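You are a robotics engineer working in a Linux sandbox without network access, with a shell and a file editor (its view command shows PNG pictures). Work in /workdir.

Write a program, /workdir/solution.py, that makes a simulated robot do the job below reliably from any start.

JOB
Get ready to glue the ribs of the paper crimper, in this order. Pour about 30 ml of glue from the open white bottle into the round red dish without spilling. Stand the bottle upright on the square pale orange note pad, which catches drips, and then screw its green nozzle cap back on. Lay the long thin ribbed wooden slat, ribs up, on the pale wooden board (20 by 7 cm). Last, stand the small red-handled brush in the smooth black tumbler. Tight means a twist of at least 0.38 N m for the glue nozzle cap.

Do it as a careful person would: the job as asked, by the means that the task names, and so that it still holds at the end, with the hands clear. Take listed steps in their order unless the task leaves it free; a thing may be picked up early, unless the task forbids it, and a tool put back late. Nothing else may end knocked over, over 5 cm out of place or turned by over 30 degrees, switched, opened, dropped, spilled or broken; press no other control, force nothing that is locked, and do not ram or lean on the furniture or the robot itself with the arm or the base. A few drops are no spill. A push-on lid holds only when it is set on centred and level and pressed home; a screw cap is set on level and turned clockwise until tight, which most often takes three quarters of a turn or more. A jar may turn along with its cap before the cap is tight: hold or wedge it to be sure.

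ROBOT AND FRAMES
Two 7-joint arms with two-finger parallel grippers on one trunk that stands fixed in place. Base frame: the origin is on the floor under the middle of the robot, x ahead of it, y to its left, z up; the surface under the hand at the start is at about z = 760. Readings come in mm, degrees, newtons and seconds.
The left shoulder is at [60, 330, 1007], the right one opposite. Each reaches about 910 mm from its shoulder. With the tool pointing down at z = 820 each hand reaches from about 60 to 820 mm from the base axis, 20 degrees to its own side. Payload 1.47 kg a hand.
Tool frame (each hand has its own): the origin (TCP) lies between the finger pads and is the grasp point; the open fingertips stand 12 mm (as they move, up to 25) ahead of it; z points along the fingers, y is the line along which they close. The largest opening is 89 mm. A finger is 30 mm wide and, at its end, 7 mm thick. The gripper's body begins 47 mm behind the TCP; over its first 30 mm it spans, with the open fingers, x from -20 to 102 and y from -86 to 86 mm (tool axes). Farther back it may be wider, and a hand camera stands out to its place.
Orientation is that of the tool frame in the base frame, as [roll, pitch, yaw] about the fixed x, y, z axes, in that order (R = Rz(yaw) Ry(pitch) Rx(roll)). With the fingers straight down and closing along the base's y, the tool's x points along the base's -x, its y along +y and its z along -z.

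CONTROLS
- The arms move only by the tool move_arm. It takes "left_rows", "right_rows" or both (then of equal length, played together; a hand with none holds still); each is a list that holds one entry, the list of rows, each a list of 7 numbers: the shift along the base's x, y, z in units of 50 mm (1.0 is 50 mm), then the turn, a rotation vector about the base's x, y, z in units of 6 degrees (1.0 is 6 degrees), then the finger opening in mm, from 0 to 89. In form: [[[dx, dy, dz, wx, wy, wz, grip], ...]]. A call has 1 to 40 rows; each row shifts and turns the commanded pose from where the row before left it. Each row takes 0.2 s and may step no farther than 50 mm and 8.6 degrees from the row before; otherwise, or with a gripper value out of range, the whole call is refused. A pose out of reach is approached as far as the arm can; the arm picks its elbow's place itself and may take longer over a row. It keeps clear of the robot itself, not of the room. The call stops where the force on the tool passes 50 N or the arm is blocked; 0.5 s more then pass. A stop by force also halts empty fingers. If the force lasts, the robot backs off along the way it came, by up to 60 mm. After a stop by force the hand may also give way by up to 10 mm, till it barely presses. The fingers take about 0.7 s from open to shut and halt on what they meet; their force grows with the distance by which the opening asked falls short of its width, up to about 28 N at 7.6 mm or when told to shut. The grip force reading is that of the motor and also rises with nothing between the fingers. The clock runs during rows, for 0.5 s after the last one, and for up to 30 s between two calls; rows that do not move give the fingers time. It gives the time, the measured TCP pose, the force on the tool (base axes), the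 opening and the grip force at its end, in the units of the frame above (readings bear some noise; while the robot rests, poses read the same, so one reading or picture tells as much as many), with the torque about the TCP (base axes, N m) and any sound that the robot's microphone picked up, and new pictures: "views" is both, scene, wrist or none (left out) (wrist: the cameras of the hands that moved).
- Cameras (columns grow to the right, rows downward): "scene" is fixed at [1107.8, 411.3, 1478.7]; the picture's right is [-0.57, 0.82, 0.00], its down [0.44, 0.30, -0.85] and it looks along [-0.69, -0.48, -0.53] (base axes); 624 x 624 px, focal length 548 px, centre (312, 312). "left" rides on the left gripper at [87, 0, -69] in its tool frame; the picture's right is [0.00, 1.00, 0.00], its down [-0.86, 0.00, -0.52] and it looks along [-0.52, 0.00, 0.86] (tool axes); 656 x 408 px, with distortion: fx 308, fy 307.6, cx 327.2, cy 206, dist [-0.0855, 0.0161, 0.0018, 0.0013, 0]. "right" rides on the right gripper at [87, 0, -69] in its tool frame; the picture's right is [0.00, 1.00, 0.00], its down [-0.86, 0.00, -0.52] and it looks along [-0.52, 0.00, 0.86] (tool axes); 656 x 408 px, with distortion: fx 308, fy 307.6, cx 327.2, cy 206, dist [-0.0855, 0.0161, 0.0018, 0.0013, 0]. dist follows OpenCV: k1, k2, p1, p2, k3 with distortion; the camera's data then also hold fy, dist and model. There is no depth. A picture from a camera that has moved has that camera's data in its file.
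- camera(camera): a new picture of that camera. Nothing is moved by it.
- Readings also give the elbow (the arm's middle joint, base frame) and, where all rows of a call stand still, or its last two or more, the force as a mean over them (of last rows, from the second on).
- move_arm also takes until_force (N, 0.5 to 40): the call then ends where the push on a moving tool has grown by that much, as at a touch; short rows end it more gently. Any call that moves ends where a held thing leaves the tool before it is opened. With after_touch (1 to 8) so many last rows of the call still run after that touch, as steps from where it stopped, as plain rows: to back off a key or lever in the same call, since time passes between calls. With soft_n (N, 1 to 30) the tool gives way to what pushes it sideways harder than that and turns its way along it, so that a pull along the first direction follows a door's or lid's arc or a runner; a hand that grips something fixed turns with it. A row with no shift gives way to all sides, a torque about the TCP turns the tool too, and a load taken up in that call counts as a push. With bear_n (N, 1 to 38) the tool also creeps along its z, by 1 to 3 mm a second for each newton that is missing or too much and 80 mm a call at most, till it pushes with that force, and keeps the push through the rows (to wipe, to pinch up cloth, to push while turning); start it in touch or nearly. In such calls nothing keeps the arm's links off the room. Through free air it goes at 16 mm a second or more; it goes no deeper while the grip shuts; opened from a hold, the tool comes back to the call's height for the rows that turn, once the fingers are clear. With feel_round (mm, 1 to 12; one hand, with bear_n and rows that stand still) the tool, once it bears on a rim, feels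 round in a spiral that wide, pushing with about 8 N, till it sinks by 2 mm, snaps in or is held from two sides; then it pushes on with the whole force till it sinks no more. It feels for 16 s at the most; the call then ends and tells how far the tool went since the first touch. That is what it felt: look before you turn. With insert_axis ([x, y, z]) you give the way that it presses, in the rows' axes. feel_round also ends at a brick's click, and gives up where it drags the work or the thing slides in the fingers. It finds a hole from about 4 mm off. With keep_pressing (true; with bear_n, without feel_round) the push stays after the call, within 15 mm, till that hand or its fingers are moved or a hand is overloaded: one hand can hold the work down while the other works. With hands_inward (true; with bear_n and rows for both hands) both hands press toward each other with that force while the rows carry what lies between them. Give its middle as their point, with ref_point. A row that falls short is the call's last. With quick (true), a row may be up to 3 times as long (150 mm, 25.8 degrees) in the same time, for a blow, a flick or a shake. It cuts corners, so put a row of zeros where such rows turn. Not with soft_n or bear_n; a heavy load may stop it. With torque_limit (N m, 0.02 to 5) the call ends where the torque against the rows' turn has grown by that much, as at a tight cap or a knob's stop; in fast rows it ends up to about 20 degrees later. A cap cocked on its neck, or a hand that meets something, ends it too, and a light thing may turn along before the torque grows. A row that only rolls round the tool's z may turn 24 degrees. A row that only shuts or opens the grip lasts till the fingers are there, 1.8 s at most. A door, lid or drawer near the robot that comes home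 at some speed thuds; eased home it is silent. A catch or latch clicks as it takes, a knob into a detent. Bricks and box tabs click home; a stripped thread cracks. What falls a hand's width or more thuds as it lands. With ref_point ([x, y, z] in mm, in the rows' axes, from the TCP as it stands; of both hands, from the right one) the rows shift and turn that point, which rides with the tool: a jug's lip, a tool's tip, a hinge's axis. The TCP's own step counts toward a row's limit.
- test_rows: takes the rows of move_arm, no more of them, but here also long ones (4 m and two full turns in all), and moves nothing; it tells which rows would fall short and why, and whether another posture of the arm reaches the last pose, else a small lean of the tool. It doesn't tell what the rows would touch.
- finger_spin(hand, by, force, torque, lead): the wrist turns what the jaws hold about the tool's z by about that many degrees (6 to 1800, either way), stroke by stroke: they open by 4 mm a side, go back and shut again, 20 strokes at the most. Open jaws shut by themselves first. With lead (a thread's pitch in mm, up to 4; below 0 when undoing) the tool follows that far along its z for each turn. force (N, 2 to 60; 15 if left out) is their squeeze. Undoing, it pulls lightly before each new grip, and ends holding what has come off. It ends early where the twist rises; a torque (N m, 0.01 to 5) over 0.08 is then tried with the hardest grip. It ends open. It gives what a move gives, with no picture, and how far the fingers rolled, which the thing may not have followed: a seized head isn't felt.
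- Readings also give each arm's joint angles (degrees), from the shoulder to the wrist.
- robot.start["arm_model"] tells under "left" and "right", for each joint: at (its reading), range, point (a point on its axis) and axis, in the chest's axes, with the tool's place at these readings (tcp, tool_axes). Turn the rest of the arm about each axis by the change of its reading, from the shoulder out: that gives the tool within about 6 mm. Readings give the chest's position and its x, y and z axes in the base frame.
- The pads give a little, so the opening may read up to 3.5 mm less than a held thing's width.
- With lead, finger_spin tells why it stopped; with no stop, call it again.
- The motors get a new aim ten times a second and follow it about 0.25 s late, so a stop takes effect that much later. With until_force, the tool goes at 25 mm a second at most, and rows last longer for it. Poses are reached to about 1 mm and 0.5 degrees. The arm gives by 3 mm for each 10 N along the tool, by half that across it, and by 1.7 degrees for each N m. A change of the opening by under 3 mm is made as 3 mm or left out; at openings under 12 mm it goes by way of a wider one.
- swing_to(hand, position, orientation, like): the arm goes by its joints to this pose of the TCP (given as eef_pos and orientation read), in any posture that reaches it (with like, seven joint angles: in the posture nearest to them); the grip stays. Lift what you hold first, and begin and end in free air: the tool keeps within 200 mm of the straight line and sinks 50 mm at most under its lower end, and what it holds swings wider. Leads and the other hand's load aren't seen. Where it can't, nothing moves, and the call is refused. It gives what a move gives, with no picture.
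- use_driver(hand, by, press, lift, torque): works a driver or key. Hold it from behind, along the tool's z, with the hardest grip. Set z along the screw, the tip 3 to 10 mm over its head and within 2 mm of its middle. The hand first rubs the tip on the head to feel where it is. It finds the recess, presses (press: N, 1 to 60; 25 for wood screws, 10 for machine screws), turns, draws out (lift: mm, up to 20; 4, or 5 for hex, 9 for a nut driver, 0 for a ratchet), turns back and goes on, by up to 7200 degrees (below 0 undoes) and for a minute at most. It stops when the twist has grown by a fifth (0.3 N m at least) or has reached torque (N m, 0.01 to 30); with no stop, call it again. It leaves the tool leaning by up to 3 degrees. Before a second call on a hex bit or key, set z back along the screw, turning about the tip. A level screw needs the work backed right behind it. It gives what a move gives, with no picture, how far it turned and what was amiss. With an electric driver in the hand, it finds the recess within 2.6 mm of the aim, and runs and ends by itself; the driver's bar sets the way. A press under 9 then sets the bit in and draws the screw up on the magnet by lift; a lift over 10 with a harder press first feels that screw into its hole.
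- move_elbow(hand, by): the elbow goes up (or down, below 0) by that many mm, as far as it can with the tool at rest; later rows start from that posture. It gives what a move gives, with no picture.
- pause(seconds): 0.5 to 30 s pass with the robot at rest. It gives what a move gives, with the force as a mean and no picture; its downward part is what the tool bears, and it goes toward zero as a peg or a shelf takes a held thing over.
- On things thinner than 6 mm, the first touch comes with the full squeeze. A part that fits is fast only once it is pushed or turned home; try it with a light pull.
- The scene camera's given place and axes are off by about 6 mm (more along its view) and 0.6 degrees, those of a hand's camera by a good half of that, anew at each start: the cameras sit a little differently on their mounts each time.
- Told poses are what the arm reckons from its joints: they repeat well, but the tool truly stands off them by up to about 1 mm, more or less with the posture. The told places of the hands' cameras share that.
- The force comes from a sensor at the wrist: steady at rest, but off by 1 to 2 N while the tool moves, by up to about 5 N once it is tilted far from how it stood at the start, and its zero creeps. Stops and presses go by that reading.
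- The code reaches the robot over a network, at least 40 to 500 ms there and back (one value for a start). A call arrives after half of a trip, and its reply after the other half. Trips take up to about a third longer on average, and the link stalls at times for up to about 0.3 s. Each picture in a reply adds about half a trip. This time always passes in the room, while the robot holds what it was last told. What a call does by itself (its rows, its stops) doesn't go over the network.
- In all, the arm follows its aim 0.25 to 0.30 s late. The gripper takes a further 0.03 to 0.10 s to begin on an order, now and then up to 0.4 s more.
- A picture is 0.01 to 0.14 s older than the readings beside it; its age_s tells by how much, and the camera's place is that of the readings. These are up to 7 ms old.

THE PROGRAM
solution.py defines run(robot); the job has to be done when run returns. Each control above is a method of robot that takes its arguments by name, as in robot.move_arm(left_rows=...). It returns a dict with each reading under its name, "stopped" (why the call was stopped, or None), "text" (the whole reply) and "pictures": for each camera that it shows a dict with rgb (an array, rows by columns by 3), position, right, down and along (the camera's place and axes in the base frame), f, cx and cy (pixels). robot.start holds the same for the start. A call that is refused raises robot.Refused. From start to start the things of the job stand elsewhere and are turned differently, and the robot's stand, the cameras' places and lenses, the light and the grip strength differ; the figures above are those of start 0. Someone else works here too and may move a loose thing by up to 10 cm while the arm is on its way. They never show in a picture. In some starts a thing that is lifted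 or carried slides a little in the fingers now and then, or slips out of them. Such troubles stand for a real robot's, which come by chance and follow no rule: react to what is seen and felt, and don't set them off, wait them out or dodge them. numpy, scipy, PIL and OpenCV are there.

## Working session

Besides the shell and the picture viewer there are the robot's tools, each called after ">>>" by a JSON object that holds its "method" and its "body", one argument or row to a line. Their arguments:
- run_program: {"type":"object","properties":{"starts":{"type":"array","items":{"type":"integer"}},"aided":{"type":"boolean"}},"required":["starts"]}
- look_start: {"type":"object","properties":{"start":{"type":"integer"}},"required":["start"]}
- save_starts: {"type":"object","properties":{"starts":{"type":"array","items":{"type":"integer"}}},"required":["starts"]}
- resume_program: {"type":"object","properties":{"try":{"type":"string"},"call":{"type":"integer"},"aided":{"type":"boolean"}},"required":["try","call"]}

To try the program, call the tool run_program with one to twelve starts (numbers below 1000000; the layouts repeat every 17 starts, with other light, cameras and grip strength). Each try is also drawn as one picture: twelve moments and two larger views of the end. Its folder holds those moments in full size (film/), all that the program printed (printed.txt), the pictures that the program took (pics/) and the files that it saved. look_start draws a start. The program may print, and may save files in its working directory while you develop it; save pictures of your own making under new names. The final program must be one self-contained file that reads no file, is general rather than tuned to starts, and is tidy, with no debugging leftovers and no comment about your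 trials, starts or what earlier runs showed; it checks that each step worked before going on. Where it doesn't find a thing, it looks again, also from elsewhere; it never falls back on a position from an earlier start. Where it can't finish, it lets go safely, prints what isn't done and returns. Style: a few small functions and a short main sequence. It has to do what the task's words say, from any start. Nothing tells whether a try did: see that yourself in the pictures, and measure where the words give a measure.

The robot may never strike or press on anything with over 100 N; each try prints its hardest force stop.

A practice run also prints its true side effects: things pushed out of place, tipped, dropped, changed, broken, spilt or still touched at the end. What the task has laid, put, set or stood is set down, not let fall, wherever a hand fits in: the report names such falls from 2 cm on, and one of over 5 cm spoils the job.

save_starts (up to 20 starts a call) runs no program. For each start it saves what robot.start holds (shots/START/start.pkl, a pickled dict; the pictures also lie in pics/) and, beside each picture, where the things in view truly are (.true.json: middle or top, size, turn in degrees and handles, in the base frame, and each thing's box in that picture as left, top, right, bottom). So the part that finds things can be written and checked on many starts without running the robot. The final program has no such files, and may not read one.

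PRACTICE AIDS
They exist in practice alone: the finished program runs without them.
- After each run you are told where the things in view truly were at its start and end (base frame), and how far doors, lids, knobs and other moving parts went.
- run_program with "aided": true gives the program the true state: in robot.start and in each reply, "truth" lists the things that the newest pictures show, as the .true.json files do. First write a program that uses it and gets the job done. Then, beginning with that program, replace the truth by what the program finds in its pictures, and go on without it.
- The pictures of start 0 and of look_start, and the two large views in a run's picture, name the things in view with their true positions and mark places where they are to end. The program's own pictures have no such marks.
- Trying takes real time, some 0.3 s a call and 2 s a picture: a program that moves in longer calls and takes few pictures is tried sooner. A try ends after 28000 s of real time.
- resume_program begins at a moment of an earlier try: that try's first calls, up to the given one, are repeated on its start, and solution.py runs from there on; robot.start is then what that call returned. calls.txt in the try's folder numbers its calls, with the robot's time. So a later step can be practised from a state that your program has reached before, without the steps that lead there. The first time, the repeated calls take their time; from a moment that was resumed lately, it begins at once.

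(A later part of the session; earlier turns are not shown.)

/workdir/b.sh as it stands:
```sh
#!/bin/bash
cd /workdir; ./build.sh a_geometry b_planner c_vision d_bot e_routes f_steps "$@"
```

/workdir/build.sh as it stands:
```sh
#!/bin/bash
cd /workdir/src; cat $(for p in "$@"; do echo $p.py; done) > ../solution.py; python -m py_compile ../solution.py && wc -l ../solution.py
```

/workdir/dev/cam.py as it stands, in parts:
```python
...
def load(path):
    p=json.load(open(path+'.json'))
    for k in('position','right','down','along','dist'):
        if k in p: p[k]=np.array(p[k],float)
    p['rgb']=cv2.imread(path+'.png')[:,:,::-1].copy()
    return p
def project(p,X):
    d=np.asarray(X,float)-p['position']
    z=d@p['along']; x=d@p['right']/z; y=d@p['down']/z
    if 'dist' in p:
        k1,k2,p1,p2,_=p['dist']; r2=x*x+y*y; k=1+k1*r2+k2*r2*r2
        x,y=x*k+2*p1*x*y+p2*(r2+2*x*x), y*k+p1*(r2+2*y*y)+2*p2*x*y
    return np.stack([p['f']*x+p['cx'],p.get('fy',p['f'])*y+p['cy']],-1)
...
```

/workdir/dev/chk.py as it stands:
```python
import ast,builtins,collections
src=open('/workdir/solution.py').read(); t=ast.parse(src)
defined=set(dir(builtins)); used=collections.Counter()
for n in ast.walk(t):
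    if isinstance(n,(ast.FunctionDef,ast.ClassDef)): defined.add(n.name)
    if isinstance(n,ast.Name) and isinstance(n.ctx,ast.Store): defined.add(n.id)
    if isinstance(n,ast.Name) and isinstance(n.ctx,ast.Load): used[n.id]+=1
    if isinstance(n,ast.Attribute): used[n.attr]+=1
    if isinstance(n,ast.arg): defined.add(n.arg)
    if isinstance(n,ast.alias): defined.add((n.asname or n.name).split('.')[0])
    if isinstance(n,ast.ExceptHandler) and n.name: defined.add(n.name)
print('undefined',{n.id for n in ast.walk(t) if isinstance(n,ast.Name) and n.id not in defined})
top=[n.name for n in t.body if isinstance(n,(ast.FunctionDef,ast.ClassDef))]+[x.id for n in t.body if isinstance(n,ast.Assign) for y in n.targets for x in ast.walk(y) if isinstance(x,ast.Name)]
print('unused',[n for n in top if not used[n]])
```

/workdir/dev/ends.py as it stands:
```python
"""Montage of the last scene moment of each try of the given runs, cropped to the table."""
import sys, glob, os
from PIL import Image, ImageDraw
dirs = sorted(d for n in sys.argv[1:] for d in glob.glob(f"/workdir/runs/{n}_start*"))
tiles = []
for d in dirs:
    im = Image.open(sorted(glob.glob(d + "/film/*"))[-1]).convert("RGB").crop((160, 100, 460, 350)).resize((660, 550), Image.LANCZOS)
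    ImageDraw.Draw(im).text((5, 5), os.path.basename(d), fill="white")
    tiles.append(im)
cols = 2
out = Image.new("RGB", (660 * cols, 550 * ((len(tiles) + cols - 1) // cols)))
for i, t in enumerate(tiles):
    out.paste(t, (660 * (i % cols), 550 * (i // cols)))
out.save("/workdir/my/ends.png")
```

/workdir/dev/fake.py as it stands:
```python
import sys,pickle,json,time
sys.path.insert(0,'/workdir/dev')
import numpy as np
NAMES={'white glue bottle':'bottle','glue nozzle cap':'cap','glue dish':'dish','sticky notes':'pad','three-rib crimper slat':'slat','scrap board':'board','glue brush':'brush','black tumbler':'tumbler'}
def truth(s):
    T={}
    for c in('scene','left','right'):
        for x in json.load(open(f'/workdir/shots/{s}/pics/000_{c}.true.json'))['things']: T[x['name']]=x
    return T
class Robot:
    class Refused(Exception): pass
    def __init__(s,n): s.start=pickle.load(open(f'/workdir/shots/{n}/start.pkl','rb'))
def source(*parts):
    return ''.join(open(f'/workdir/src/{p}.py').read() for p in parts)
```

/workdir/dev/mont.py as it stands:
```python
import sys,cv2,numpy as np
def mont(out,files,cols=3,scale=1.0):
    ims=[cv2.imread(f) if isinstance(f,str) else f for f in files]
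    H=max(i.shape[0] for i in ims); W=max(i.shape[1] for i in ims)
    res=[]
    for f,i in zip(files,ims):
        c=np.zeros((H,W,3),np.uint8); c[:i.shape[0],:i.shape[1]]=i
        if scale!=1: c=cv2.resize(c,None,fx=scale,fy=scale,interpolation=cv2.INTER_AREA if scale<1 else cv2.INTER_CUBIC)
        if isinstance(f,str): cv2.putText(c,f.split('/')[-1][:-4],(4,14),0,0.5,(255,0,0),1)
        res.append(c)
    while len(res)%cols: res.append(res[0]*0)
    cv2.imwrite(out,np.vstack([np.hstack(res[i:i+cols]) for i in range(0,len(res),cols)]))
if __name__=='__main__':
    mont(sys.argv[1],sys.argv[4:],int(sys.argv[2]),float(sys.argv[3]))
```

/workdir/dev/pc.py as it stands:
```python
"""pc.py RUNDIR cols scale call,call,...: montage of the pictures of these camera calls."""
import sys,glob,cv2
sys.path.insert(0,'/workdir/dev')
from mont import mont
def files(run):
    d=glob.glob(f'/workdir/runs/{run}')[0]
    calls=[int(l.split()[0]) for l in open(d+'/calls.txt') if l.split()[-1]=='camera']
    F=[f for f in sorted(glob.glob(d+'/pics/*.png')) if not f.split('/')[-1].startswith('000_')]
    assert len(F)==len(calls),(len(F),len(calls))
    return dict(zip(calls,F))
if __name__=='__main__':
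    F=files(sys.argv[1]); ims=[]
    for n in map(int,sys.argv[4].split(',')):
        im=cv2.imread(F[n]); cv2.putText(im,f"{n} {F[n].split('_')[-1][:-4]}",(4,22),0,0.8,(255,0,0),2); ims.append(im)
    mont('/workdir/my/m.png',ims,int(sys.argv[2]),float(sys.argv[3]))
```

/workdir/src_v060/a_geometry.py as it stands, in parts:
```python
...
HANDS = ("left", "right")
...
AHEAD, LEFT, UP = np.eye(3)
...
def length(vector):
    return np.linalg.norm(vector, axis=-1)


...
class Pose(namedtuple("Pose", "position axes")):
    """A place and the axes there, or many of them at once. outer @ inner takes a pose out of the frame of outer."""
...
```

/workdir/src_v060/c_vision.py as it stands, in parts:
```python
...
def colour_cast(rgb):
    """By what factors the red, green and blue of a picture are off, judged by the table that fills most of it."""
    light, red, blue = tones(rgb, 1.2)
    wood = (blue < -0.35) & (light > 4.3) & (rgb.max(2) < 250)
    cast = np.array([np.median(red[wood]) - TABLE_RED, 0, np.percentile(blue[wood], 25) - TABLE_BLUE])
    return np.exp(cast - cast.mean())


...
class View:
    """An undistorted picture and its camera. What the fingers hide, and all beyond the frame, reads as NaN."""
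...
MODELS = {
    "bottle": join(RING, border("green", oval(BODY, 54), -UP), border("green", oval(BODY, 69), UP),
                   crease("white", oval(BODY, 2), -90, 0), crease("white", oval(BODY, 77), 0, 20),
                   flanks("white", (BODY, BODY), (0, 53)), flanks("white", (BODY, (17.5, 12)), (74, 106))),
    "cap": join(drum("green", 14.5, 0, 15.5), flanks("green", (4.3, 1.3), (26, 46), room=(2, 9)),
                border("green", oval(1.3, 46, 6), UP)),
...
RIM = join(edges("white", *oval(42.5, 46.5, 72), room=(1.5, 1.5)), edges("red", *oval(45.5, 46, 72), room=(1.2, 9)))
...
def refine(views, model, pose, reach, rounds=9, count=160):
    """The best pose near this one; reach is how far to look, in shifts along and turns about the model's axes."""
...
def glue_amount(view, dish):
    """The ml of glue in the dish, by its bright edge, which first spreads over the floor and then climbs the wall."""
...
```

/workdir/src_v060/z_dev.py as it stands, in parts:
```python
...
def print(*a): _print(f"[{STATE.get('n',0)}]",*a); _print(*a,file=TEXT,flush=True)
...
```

```bash
cd /workdir && ./b.sh && python dev/chk.py && diff solution.py solution_v060.py; cp solution.py solution_v061.py; cp -r src src_v061; awk 'length>140' solution.py | wc -l; grep -n -i -E "start [0-9]|trial|earlier|open\(|pickle|truth" solution.py
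```

```text
1441 ../solution.py
undefined set()
unused ['run']
650c650
<         self.spots, self.glue, self.cap_turn, self.tight = {}, 0.0, 0.0, False
---
>         self.glue, self.cap_turn, self.tight = 0.0, 0.0, False
845,855c845,851
<     """Takes the fallen cap across its skirt, from the nozzle's side, and tips it back on its base, there or at its old spot.
<     If there is no room for that, takes it at another lean and just lays it at that spot, with its nozzle toward free room."""
<     def route(side, lean, turn, height, shift):
<         cap, skirt, tips = bot.things["fallen cap"], Pose(SKIRT * UP, np.eye(3)), lean >= 35
<         grasp = Pose(skirt.position, attitude(side, 90 + np.where(side, -lean, lean))).back(column(8 + abs(lean) / 6))
<         spot = cap.position + column(shift | ~tips) * (bot.spots.get("cap", cap).at(TABLE).position - cap.position)
<         goal = Pose(spot, upright(cap.yaw + turn)) @ Pose(17 * UP, turn_matrix(column(-95 * tips) * LEFT)) @ skirt.inverse()
<         room = post_gap(spot + 90 * level(cap.yaw + turn), bot.posts(("bottle", "dish", "tumbler")))
<         return transfer(bot, "fallen cap", grasp, height, [goal.raised(height), goal],
<                         height / 100 + np.where(tips, abs(turn) / 180 + 2 * ~shift, 6 + 4 * lack(room, 150)))
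<     return route, {"side": [0, 180], "lean": np.r_[-60:31:15, 35:61:5], "turn": HEADINGS, "height": [60, 60, 190], "shift": [True, False]}
---
>     """Takes the fallen cap across its skirt, from the nozzle's side, and tips it back on its base."""
>     def route(side, lean, turn):
>         cap, skirt = bot.things["fallen cap"], Pose(SKIRT * UP, np.eye(3))
>         grasp = Pose(skirt.position, attitude(side, 90 + np.where(side, -lean, lean))).back(15.5)
>         goal = cap.facing(cap.yaw + turn) @ Pose(17 * UP, turn_matrix(-95 * LEFT)) @ skirt.inverse()
>         return transfer(bot, "fallen cap", grasp, 60, [goal.raised(60), goal], abs(turn) / 180)
>     return route, {"side": [0, 180], "lean": np.arange(35, 61, 5), "turn": HEADINGS}
1066d1061
<         bot.spots.setdefault(name, bot.things[name])
1369c1364
< ROUNDS = 30
---
> ROUNDS = 20
0
```

>>> {"method": "run_program", "body": {
  "starts": [656,657,658,659]
}}

```text
start 656: the program ran to its end; ended at 535 s after 331 calls; force stops 0; side effects: none; picture: runs/071_start656/film.png
truly, at the start (base frame, mm): white glue bottle middle [718.0, -1.0, 823.0], turned -176.0 degrees; glue dish middle [438.0, 88.0, 783.0], turned 172.0 degrees; sticky notes middle [302.0, 9.0, 765.0], turned 30.0 degrees; three-rib crimper slat middle [695.0, -120.0, 762.0], turned -8.0 degrees; scrap board middle [531.0, -286.0, 766.0], turned -132.0 degrees; glue brush middle [302.0, -125.0, 765.0], turned 14.0 degrees; black tumbler middle [565.0, 100.0, 823.0], turned -70.0 degrees; stapler arm middle [535.0, 272.0, 801.0], turned to -0.0 degrees (shut 0.0, open 9.0); glue nozzle cap middle [410.0, -50.0, 783.0], turned 90.0 degrees; stapler middle [535.0, 270.0, 776.0], turned 98.0 degrees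; glue stick cap middle [430.0, 480.0, 842.0], turned 90.0 degrees
truly, at the end (base frame, mm): white glue bottle middle [302.0, 10.0, 833.0], turned -153.0 degrees; glue dish middle [438.0, 88.0, 783.0], turned 172.0 degrees; sticky notes middle [302.0, 9.0, 765.0], turned 30.0 degrees; three-rib crimper slat middle [534.0, -285.0, 774.0], turned -132.0 degrees; scrap board middle [531.0, -286.0, 766.0], turned -132.0 degrees; glue brush middle [567.0, 97.0, 848.0], turned 89.0 degrees; black tumbler middle [565.0, 100.0, 823.0], turned -70.0 degrees; glue stick cap middle [430.0, 480.0, 842.0], turned 90.0 degrees; glue stick middle [430.0, 480.0, 804.0], turned 90.0 degrees; bone folder middle [340.0, 530.0, 763.0], turned 90.0 degrees; finished prop bag middle [500.0, -600.0, 783.0]; yardstick middle [270.0, 650.0, 761.0], turned 90.0 degrees; spring clamp arm middle [382.0, 699.0, 773.0], turned to -0.0 degrees (shut 0.0, open 36.0); spring clamp middle [413.0, 695.0, 773.0], turned 90.0 degrees; stapler arm middle [535.0, 272.0, 801.0], turned to -0.0 degrees (shut 0.0, open 9.0); stapler middle [535.0, 270.0, 776.0], turned 98.0 degrees
truly, parts that move: stapler arm turns from 0 (shut) to 9 (open) degrees: -0 at the start, -0 to -0 on the way, -0 at the end; binder clip handle turns from 0 (shut) to 42 (open) degrees: -0 at the start, -0 to -0 on the way, -0 at the end; binder clip handle turns from 0 (shut) to 42 (open) degrees: -0 at the start, -0 to -0 on the way, -0 at the end; left glasses arm turns from 0 (shut) to 72 (open) degrees: 0 at the start, 0 to 0 on the way, 0 at the end; spring clamp arm turns from 0 (shut) to 36 (open) degrees: -0 at the start, -0 to -0 on the way, -0 at the end; binder clip handle turns from 0 (shut) to 42 (open) degrees: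 -0 at the start, -0 to -0 on the way, -0 at the end; right glasses arm turns from 0 (shut) to 72 (open) degrees: 0 at the start, 0 to 0 on the way, 0 at the end
Done, with about 31 ml of glue in the dish.

start 657: the program ran to its end; ended at 542 s after 332 calls; force stops 0; side effects: none; picture: runs/071_start657/film.png
truly, at the start (base frame, mm): white glue bottle middle [756.0, -6.0, 823.0], turned 85.0 degrees; glue dish middle [428.0, 214.0, 783.0], turned -169.0 degrees; sticky notes middle [407.0, -134.0, 765.0], turned -56.0 degrees; three-rib crimper slat middle [672.0, -131.0, 762.0], turned -99.0 degrees; scrap board middle [546.0, -136.0, 766.0], turned 105.0 degrees; glue brush middle [423.0, -313.0, 765.0], turned 164.0 degrees; black tumbler middle [775.0, 176.0, 823.0], turned 111.0 degrees; glue nozzle cap middle [460.0, -50.0, 783.0], turned 90.0 degrees; stapler arm middle [585.0, 272.0, 801.0], turned to -0.0 degrees (shut 0.0, open 9.0); stapler middle [585.0, 270.0, 776.0], turned 98.0 degrees; glue stick cap middle [480.0, 480.0, 842.0], turned 90.0 degrees
truly, at the end (base frame, mm): white glue bottle middle [407.0, -129.0, 833.0], turned 88.0 degrees; glue dish middle [428.0, 214.0, 783.0], turned -169.0 degrees; sticky notes middle [408.0, -134.0, 765.0], turned -56.0 degrees; three-rib crimper slat middle [547.0, -136.0, 774.0], turned 104.0 degrees; scrap board middle [546.0, -136.0, 766.0], turned 105.0 degrees; glue brush middle [785.0, 193.0, 847.0], turned 54.0 degrees; black tumbler middle [775.0, 176.0, 823.0], turned 111.0 degrees; glue stick cap middle [480.0, 480.0, 842.0], turned 90.0 degrees; glue stick middle [480.0, 480.0, 804.0], turned 90.0 degrees; bone folder middle [390.0, 530.0, 763.0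], turned 90.0 degrees; yardstick middle [320.0, 650.0, 761.0], turned 90.0 degrees; spring clamp arm middle [432.0, 699.0, 773.0], turned to -0.0 degrees (shut 0.0, open 36.0); finished prop bag middle [550.0, -600.0, 783.0]; spring clamp middle [463.0, 695.0, 773.0], turned 90.0 degrees; glue nozzle cap middle [407.0, -129.0, 907.0], turned -159.0 degrees
truly, parts that move: stapler arm turns from 0 (shut) to 9 (open) degrees: -0 at the start, -0 to -0 on the way, -0 at the end; binder clip handle turns from 0 (shut) to 42 (open) degrees: -0 at the start, -0 to -0 on the way, -0 at the end; binder clip handle turns from 0 (shut) to 42 (open) degrees: -0 at the start, -0 to -0 on the way, -0 at the end; binder clip handle turns from 0 (shut) to 42 (open) degrees: -0 at the start, -0 to -0 on the way, -0 at the end; spring clamp arm turns from 0 (shut) to 36 (open) degrees: -0 at the start, -0 to -0 on the way, -0 at the end; left glasses arm turns from 0 (shut) to 72 (open) degrees: 0 at the start, 0 to 0 on the way, 0 at the end
Done, with about 32 ml of glue in the dish.

start 658: the program ran to its end; ended at 596 s after 319 calls; force stops 0; side effects: none; picture: runs/071_start658/film.png
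truly, at the start (base frame, mm): white glue bottle middle [522.0, -167.0, 823.0], turned -150.0 degrees; glue dish middle [411.0, 86.0, 783.0], turned 173.0 degrees; sticky notes middle [265.0, 144.0, 765.0], turned -94.0 degrees; three-rib crimper slat middle [634.0, -108.0, 762.0], turned -88.0 degrees; scrap board middle [542.0, -325.0, 766.0], turned -77.0 degrees; glue brush middle [334.0, -158.0, 765.0], turned -79.0 degrees; black tumbler middle [566.0, 114.0, 823.0], turned -65.0 degrees; glue nozzle cap middle [410.0, -50.0, 783.0], turned 90.0 degrees
truly, at the end (base frame, mm): white glue bottle middle [262.0, 145.0, 833.0], turned -58.0 degrees; glue dish middle [411.0, 86.0, 783.0], turned 173.0 degrees; sticky notes middle [265.0, 144.0, 765.0], turned -94.0 degrees; three-rib crimper slat middle [540.0, -322.0, 774.0], turned -77.0 degrees; scrap board middle [542.0, -325.0, 766.0], turned -77.0 degrees; glue brush middle [577.0, 128.0, 847.0], turned 54.0 degrees; black tumbler middle [566.0, 114.0, 823.0], turned -65.0 degrees; glue stick cap middle [430.0, 480.0, 842.0], turned 90.0 degrees; glue stick middle [430.0, 480.0, 804.0], turned 90.0 degrees; bone folder middle [340.0, 530.0, 763.0], turned 90.0 degrees; finished prop bag middle [500.0, -600.0, 783.0]; yardstick middle [270.0, 650.0, 761.0], turned 90.0 degrees; spring clamp arm middle [382.0, 699.0, 773.0], turned to -0.0 degrees (shut 0.0, open 36.0); spring clamp middle [413.0, 695.0, 773.0], turned 90.0 degrees; glue nozzle cap middle [262.0, 145.0, 907.0], turned 178.0 degrees; stapler arm middle [535.0, 272.0, 801.0], turned to -0.0 degrees (shut 0.0, open 9.0)
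truly, parts that move: stapler arm turns from 0 (shut) to 9 (open) degrees: -0 at the start, -0 to -0 on the way, -0 at the end; binder clip handle turns from 0 (shut) to 42 (open) degrees: -0 at the start, -0 to -0 on the way, -0 at the end; binder clip handle turns from 0 (shut) to 42 (open) degrees: -0 at the start, -0 to -0 on the way, -0 at the end; left glasses arm turns from 0 (shut) to 72 (open) degrees: 0 at the start, 0 to 0 on the way, 0 at the end; spring clamp arm turns from 0 (shut) to 36 (open) degrees: -0 at the start, -0 to -0 on the way, -0 at the end; binder clip handle turns from 0 (shut) to 42 (open) degrees: -0 at the start, -0 to -0 on the way, -0 at the end
Done, with about 31 ml of glue in the dish.

start 659: the program ran to its end; ended at 550 s after 329 calls; force stops 0; side effects: none; picture: runs/071_start659/film.png
truly, at the start (base frame, mm): white glue bottle middle [304.0, -15.0, 823.0], turned 128.0 degrees; glue dish middle [416.0, 204.0, 783.0], turned 39.0 degrees; sticky notes middle [400.0, 50.0, 765.0], turned 90.0 degrees; three-rib crimper slat middle [668.0, -140.0, 762.0], turned 84.0 degrees; scrap board middle [541.0, -76.0, 766.0], turned -119.0 degrees; glue brush middle [403.0, -375.0, 765.0], turned -25.0 degrees; black tumbler middle [709.0, 72.0, 823.0], turned -21.0 degrees; glue nozzle cap middle [410.0, -50.0, 783.0], turned 90.0 degrees; stapler arm middle [535.0, 272.0, 801.0], turned to -0.0 degrees (shut 0.0, open 9.0); stapler middle [535.0, 270.0, 776.0], turned 98.0 degrees
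truly, at the end (base frame, mm): white glue bottle middle [403.0, 50.0, 833.0], turned 123.0 degrees; glue dish middle [416.0, 204.0, 783.0], turned 39.0 degrees; sticky notes middle [401.0, 50.0, 765.0], turned 90.0 degrees; three-rib crimper slat middle [542.0, -75.0, 774.0], turned 61.0 degrees; scrap board middle [541.0, -76.0, 766.0], turned -119.0 degrees; glue brush middle [710.0, 73.0, 848.0], turned 35.0 degrees; black tumbler middle [709.0, 72.0, 823.0], turned -21.0 degrees; glue stick cap middle [430.0, 480.0, 842.0], turned 90.0 degrees; glue stick middle [430.0, 480.0, 804.0], turned 90.0 degrees; bone folder middle [340.0, 530.0, 763.0], turned 90.0 degrees; finished prop bag middle [500.0, -600.0, 783.0]; yardstick middle [270.0, 650.0, 761.0], turned 90.0 degrees; spring clamp arm middle [382.0, 699.0, 773.0], turned to -0.0 degrees (shut 0.0, open 36.0); spring clamp middle [413.0, 695.0, 773.0], turned 90.0 degrees; stapler arm middle [535.0, 272.0, 801.0], turned to -0.0 degrees (shut 0.0, open 9.0); stapler middle [535.0, 270.0, 776.0], turned 98.0 degrees
truly, parts that move: stapler arm turns from 0 (shut) to 9 (open) degrees: -0 at the start, -0 to -0 on the way, -0 at the end; binder clip handle turns from 0 (shut) to 42 (open) degrees: -0 at the start, -0 to -0 on the way, -0 at the end; binder clip handle turns from 0 (shut) to 42 (open) degrees: -0 at the start, -0 to -0 on the way, -0 at the end; left glasses arm turns from 0 (shut) to 72 (open) degrees: 0 at the start, 0 to 0 on the way, 0 at the end; spring clamp arm turns from 0 (shut) to 36 (open) degrees: -0 at the start, -0 to -0 on the way, -0 at the end; binder clip handle turns from 0 (shut) to 42 (open) degrees: -0 at the start, -0 to -0 on the way, -0 at the end
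Done, with about 31 ml of glue in the dish.
```

>>> {"method": "run_program", "body": {
  "starts": [660,661,662,663]
}}

```text
start 660: the program ran to its end; ended at 736 s after 412 calls; force stops 0; side effects: none; picture: runs/072_start660/film.png
truly, at the start (base frame, mm): white glue bottle middle [593.0, -48.0, 823.0], turned 74.0 degrees; glue dish middle [410.0, 331.0, 783.0], turned -155.0 degrees; sticky notes middle [349.0, 40.0, 765.0], turned -31.0 degrees; three-rib crimper slat middle [669.0, -172.0, 762.0], turned -100.0 degrees; scrap board middle [581.0, -327.0, 766.0], turned -86.0 degrees; glue brush middle [350.0, -214.0, 765.0], turned -165.0 degrees; black tumbler middle [651.0, 127.0, 823.0], turned -93.0 degrees; glue nozzle cap middle [410.0, -50.0, 783.0], turned 90.0 degrees
truly, at the end (base frame, mm): white glue bottle middle [350.0, 37.0, 833.0], turned 152.0 degrees; glue dish middle [410.0, 331.0, 783.0], turned -155.0 degrees; sticky notes middle [350.0, 40.0, 765.0], turned -31.0 degrees; three-rib crimper slat middle [579.0, -320.0, 774.0], turned -86.0 degrees; scrap board middle [581.0, -327.0, 766.0], turned -86.0 degrees; glue brush middle [647.0, 144.0, 847.0], turned 90.0 degrees; black tumbler middle [651.0, 127.0, 823.0], turned -93.0 degrees; glue stick cap middle [430.0, 480.0, 842.0], turned 90.0 degrees; glue stick middle [430.0, 480.0, 804.0], turned 90.0 degrees; bone folder middle [340.0, 530.0, 763.0], turned 90.0 degrees; finished prop bag middle [500.0, -600.0, 783.0]; yardstick middle [270.0, 650.0, 761.0], turned 90.0 degrees; spring clamp arm middle [382.0, 699.0, 773.0], turned to -0.0 degrees (shut 0.0, open 36.0); spring clamp middle [413.0, 695.0, 773.0], turned 90.0 degrees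; stapler arm middle [535.0, 272.0, 801.0], turned to -0.0 degrees (shut 0.0, open 9.0); stapler middle [535.0, 270.0, 776.0], turned 98.0 degrees
truly, parts that move: stapler arm turns from 0 (shut) to 9 (open) degrees: -0 at the start, -0 to -0 on the way, -0 at the end; binder clip handle turns from 0 (shut) to 42 (open) degrees: -0 at the start, -0 to -0 on the way, -0 at the end; binder clip handle turns from 0 (shut) to 42 (open) degrees: -0 at the start, -0 to -0 on the way, -0 at the end; spring clamp arm turns from 0 (shut) to 36 (open) degrees: -0 at the start, -0 to -0 on the way, -0 at the end; binder clip handle turns from 0 (shut) to 42 (open) degrees: -0 at the start, -0 to -0 on the way, -0 at the end; left glasses arm turns from 0 (shut) to 72 (open) degrees: 0 at the start, 0 to 0 on the way, 0 at the end
Beginning again: the pad is not where it was.
Beginning again: the pad is not where it was.
Done, with about 31 ml of glue in the dish.

start 661: the program ran to its end; ended at 600 s after 353 calls; force stops 0; side effects: none; picture: runs/072_start661/film.png
truly, at the start (base frame, mm): white glue bottle middle [695.0, -51.0, 823.0], turned -56.0 degrees; glue dish middle [345.0, 28.0, 783.0], turned -94.0 degrees; sticky notes middle [490.0, 210.0, 765.0], turned 122.0 degrees; three-rib crimper slat middle [725.0, -251.0, 762.0], turned 95.0 degrees; scrap board middle [650.0, -241.0, 766.0], turned 93.0 degrees; glue brush middle [488.0, -206.0, 765.0], turned 123.0 degrees; black tumbler middle [552.0, 11.0, 823.0], turned 79.0 degrees; stapler arm middle [585.0, 222.0, 801.0], turned to -0.0 degrees (shut 0.0, open 9.0); glue nozzle cap middle [460.0, -100.0, 783.0], turned 90.0 degrees; stapler middle [585.0, 220.0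, 776.0], turned 98.0 degrees; glue stick cap middle [480.0, 430.0, 842.0], turned 90.0 degrees
truly, at the end (base frame, mm): white glue bottle middle [491.0, 211.0, 833.0], turned -17.0 degrees; glue dish middle [345.0, 28.0, 783.0], turned -94.0 degrees; sticky notes middle [491.0, 210.0, 765.0], turned 122.0 degrees; three-rib crimper slat middle [651.0, -236.0, 774.0], turned 93.0 degrees; scrap board middle [650.0, -241.0, 766.0], turned 93.0 degrees; glue brush middle [551.0, 29.0, 848.0], turned 96.0 degrees; black tumbler middle [552.0, 11.0, 823.0], turned 79.0 degrees; glue stick cap middle [480.0, 430.0, 842.0], turned 90.0 degrees; glue stick middle [480.0, 430.0, 804.0], turned 90.0 degrees; bone folder middle [390.0, 480.0, 763.0], turned 90.0 degrees; yardstick middle [320.0, 600.0, 761.0], turned 90.0 degrees; spring clamp arm middle [432.0, 649.0, 773.0], turned to -0.0 degrees (shut 0.0, open 36.0); spring clamp middle [463.0, 645.0, 773.0], turned 90.0 degrees; glue nozzle cap middle [491.0, 212.0, 907.0], turned -171.0 degrees; finished prop bag middle [550.0, -650.0, 783.0]
truly, parts that move: stapler arm turns from 0 (shut) to 9 (open) degrees: -0 at the start, -0 to -0 on the way, -0 at the end; binder clip handle turns from 0 (shut) to 42 (open) degrees: -0 at the start, -0 to -0 on the way, -0 at the end; binder clip handle turns from 0 (shut) to 42 (open) degrees: -0 at the start, -0 to -0 on the way, -0 at the end; left glasses arm turns from 0 (shut) to 72 (open) degrees: 0 at the start, 0 to 0 on the way, 0 at the end; spring clamp arm turns from 0 (shut) to 36 (open) degrees: -0 at the start, -0 to -0 on the way, -0 at the end; binder clip handle turns from 0 (shut) to 42 (open) degrees: -0 at the start, -0 to -0 on the way, -0 at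 the end
Beginning again: the right hand did not arrive.
Done, with about 31 ml of glue in the dish.

start 662: the program ran to its end; ended at 668 s after 335 calls; force stops 0; side effects: none; picture: runs/072_start662/film.png
truly, at the start (base frame, mm): white glue bottle middle [317.0, 163.0, 823.0], turned -121.0 degrees; glue dish middle [381.0, 357.0, 783.0], turned 130.0 degrees; sticky notes middle [442.0, 186.0, 765.0], turned -23.0 degrees; three-rib crimper slat middle [651.0, -223.0, 762.0], turned 99.0 degrees; scrap board middle [528.0, -243.0, 766.0], turned 109.0 degrees; glue brush middle [319.0, -283.0, 765.0], turned -76.0 degrees; black tumbler middle [578.0, 127.0, 823.0], turned -180.0 degrees; glue nozzle cap middle [410.0, 0.0, 783.0], turned 90.0 degrees; stapler arm middle [535.0, 322.0, 801.0], turned to -0.0 degrees (shut 0.0, open 9.0); stapler middle [535.0, 320.0, 776.0], turned 98.0 degrees
truly, at the end (base frame, mm): white glue bottle middle [446.0, 188.0, 833.0], turned -128.0 degrees; glue dish middle [381.0, 357.0, 783.0], turned 130.0 degrees; sticky notes middle [442.0, 186.0, 765.0], turned -23.0 degrees; three-rib crimper slat middle [527.0, -241.0, 774.0], turned 108.0 degrees; scrap board middle [528.0, -243.0, 766.0], turned 109.0 degrees; glue brush middle [582.0, 112.0, 847.0], turned -82.0 degrees; black tumbler middle [578.0, 127.0, 823.0], turned -180.0 degrees; glue stick cap middle [430.0, 530.0, 842.0], turned 90.0 degrees; glue stick middle [430.0, 530.0, 804.0], turned 90.0 degrees; bone folder middle [340.0, 580.0, 763.0], turned 90.0 degrees; finished prop bag middle [500.0, -550.0, 783.0]; glue nozzle cap middle [446.0, 188.0, 907.0], turned -173.0 degrees; yardstick middle [270.0, 700.0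, 761.0], turned 90.0 degrees; stapler arm middle [535.0, 322.0, 801.0], turned to -0.0 degrees (shut 0.0, open 9.0); spring clamp arm middle [382.0, 749.0, 773.0], turned to -0.0 degrees (shut 0.0, open 36.0); spring clamp middle [412.0, 745.0, 773.0], turned 90.0 degrees
truly, parts that move: stapler arm turns from 0 (shut) to 9 (open) degrees: -0 at the start, -0 to -0 on the way, -0 at the end; binder clip handle turns from 0 (shut) to 42 (open) degrees: -0 at the start, -0 to -0 on the way, -0 at the end; binder clip handle turns from 0 (shut) to 42 (open) degrees: -0 at the start, -0 to -0 on the way, -0 at the end; spring clamp arm turns from 0 (shut) to 36 (open) degrees: -0 at the start, -0 to -0 on the way, -0 at the end; binder clip handle turns from 0 (shut) to 42 (open) degrees: -0 at the start, -0 to -0 on the way, -0 at the end
Done, with about 36 ml of glue in the dish.

start 663: the program ran to its end; ended at 634 s after 324 calls; force stops 0; side effects: none; picture: runs/072_start663/film.png
truly, at the start (base frame, mm): white glue bottle middle [504.0, 28.0, 823.0], turned -41.0 degrees; glue dish middle [281.0, 25.0, 783.0], turned 44.0 degrees; sticky notes middle [420.0, 133.0, 765.0], turned 2.0 degrees; three-rib crimper slat middle [708.0, -301.0, 762.0], turned 87.0 degrees; scrap board middle [561.0, -150.0, 766.0], turned 101.0 degrees; glue brush middle [276.0, -163.0, 765.0], turned -72.0 degrees; black tumbler middle [413.0, 241.0, 823.0], turned 23.0 degrees; glue nozzle cap middle [410.0, -50.0, 783.0], turned 90.0 degrees; stapler arm middle [535.0, 272.0, 801.0], turned to -0.0 degrees (shut 0.0, open 9.0); stapler middle [535.0, 270.0, 776.0], turned 98.0 degrees
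truly, at the end (base frame, mm): white glue bottle middle [418.0, 135.0, 833.0], turned 59.0 degrees; glue dish middle [281.0, 25.0, 783.0], turned 44.0 degrees; sticky notes middle [420.0, 134.0, 765.0], turned 2.0 degrees; three-rib crimper slat middle [560.0, -149.0, 774.0], turned -79.0 degrees; scrap board middle [561.0, -150.0, 766.0], turned 101.0 degrees; glue brush middle [405.0, 223.0, 847.0], turned -106.0 degrees; black tumbler middle [413.0, 241.0, 823.0], turned 23.0 degrees; glue stick cap middle [430.0, 480.0, 842.0], turned 90.0 degrees; glue stick middle [430.0, 480.0, 804.0], turned 90.0 degrees; bone folder middle [340.0, 530.0, 763.0], turned 90.0 degrees; finished prop bag middle [500.0, -600.0, 783.0]; yardstick middle [270.0, 650.0, 761.0], turned 90.0 degrees; spring clamp arm middle [382.0, 699.0, 773.0], turned to -0.0 degrees (shut 0.0, open 36.0); spring clamp middle [413.0, 695.0, 773.0], turned 90.0 degrees; glue nozzle cap middle [418.0, 135.0, 907.0], turned -171.0 degrees; stapler arm middle [535.0, 272.0, 801.0], turned to -0.0 degrees (shut 0.0, open 9.0)
truly, parts that move: stapler arm turns from 0 (shut) to 9 (open) degrees: -0 at the start, -0 to -0 on the way, -0 at the end; binder clip handle turns from 0 (shut) to 42 (open) degrees: -0 at the start, -0 to -0 on the way, -0 at the end; binder clip handle turns from 0 (shut) to 42 (open) degrees: -0 at the start, -0 to -0 on the way, -0 at the end; spring clamp arm turns from 0 (shut) to 36 (open) degrees: -0 at the start, -0 to -0 on the way, -0 at the end; binder clip handle turns from 0 (shut) to 42 (open) degrees: -0 at the start, -0 to -0 on the way, -0 at the end
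Done, with about 31 ml of glue in the dish.
```

```bash
cd /workdir/dev && export OMP_NUM_THREADS=1 OPENBLAS_NUM_THREADS=1 && cat > q4.py <<'E'
from p4 import *
import cam
from pc import files
from mont import mont
run=sys.argv[1]; F=files(run); xy=list(map(float,sys.argv[2].split(',')))
P=[(cam.load(F[n][:-4]),F[n].split('_')[-1][:-4]) for n in sorted(F)[:6]]
casts={h:np.median([colour_cast(View(p,p['position']).rgb) for p,k in P if k==h][:3],0) for h in HANDS}
def get(n):
    p,h=cam.load(F[n][:-4]),F[n].split('_')[-1][:-4]; p['rgb']=p['rgb']/casts[h]
    return View(p,p['position'])
L=[l.split() for l in open(f'/workdir/runs/{run}/calls.txt')]; T={int(l[0]):float(l[1]) for l in L}
pause=[int(l[0]) for l in L if l[-1]=='pause'][0]
ns=[n for n in sorted(F) if pause-36<n<pause]
dish=refine([get(ns[0])],MODELS['dish'],Pose(np.array([*xy,760.]),np.eye(3)),(9,9,0,0,0,0)).pose
for n in ns:
    v=get(n); dish=refine([v],RIM,dish,(3,3,2,0,0,0),16).pose
    print(n,T[n],round(glue_amount(v,dish),1),'pitch',round(np.degrees(np.arcsin(cam.load(F[n][:-4])['down'][2])),1))
later=[n for n in sorted(F) if n>pause+10][:14]
for n in later:
    v=get(n); uv=v.project(dish.position+20*UP)
    if 80<uv[0]<640 and 60<uv[1]<380:
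        f=refine([v],RIM,refine([v],MODELS['dish'],dish,(9,9,0,0,0,0)).pose,(3,3,2,0,0,0),16); print('later',n,round(f.score,2),round(glue_amount(v,f.pose),1),round(length(v.position-dish.position)))
mont('/workdir/my/m.png',[cv2.imread(F[n]) for n in ns[-6:]],3,0.65)
E
python q4.py 072_start662 381,357; cd ..; python dev/ends.py 072
```

```text
84 146.8 15.3 pitch 57.7
86 148.9 19.9 pitch 58.8
88 151.0 20.7 pitch 59.5
90 152.9 21.5 pitch 58.8
92 155.0 21.5 pitch 59.9
94 156.9 21.7 pitch 59.9
96 159.0 21.5 pitch 60.2
98 161.3 22.0 pitch 61.0
100 163.3 22.1 pitch 61.2
102 165.2 22.4 pitch 61.7
104 167.1 22.7 pitch 61.7
106 169.2 23.6 pitch 62.5
108 171.1 27.2 pitch 62.9
110 173.0 27.7 pitch 62.9
112 175.1 28.1 pitch 63.6
114 176.9 33.6 pitch 64.3
116 178.9 35.4 pitch 64.3
later 140 0.3 0.0 461
later 144 0.53 0.0 483
later 148 0.73 0.0 384
later 152 0.42 0.0 447
```

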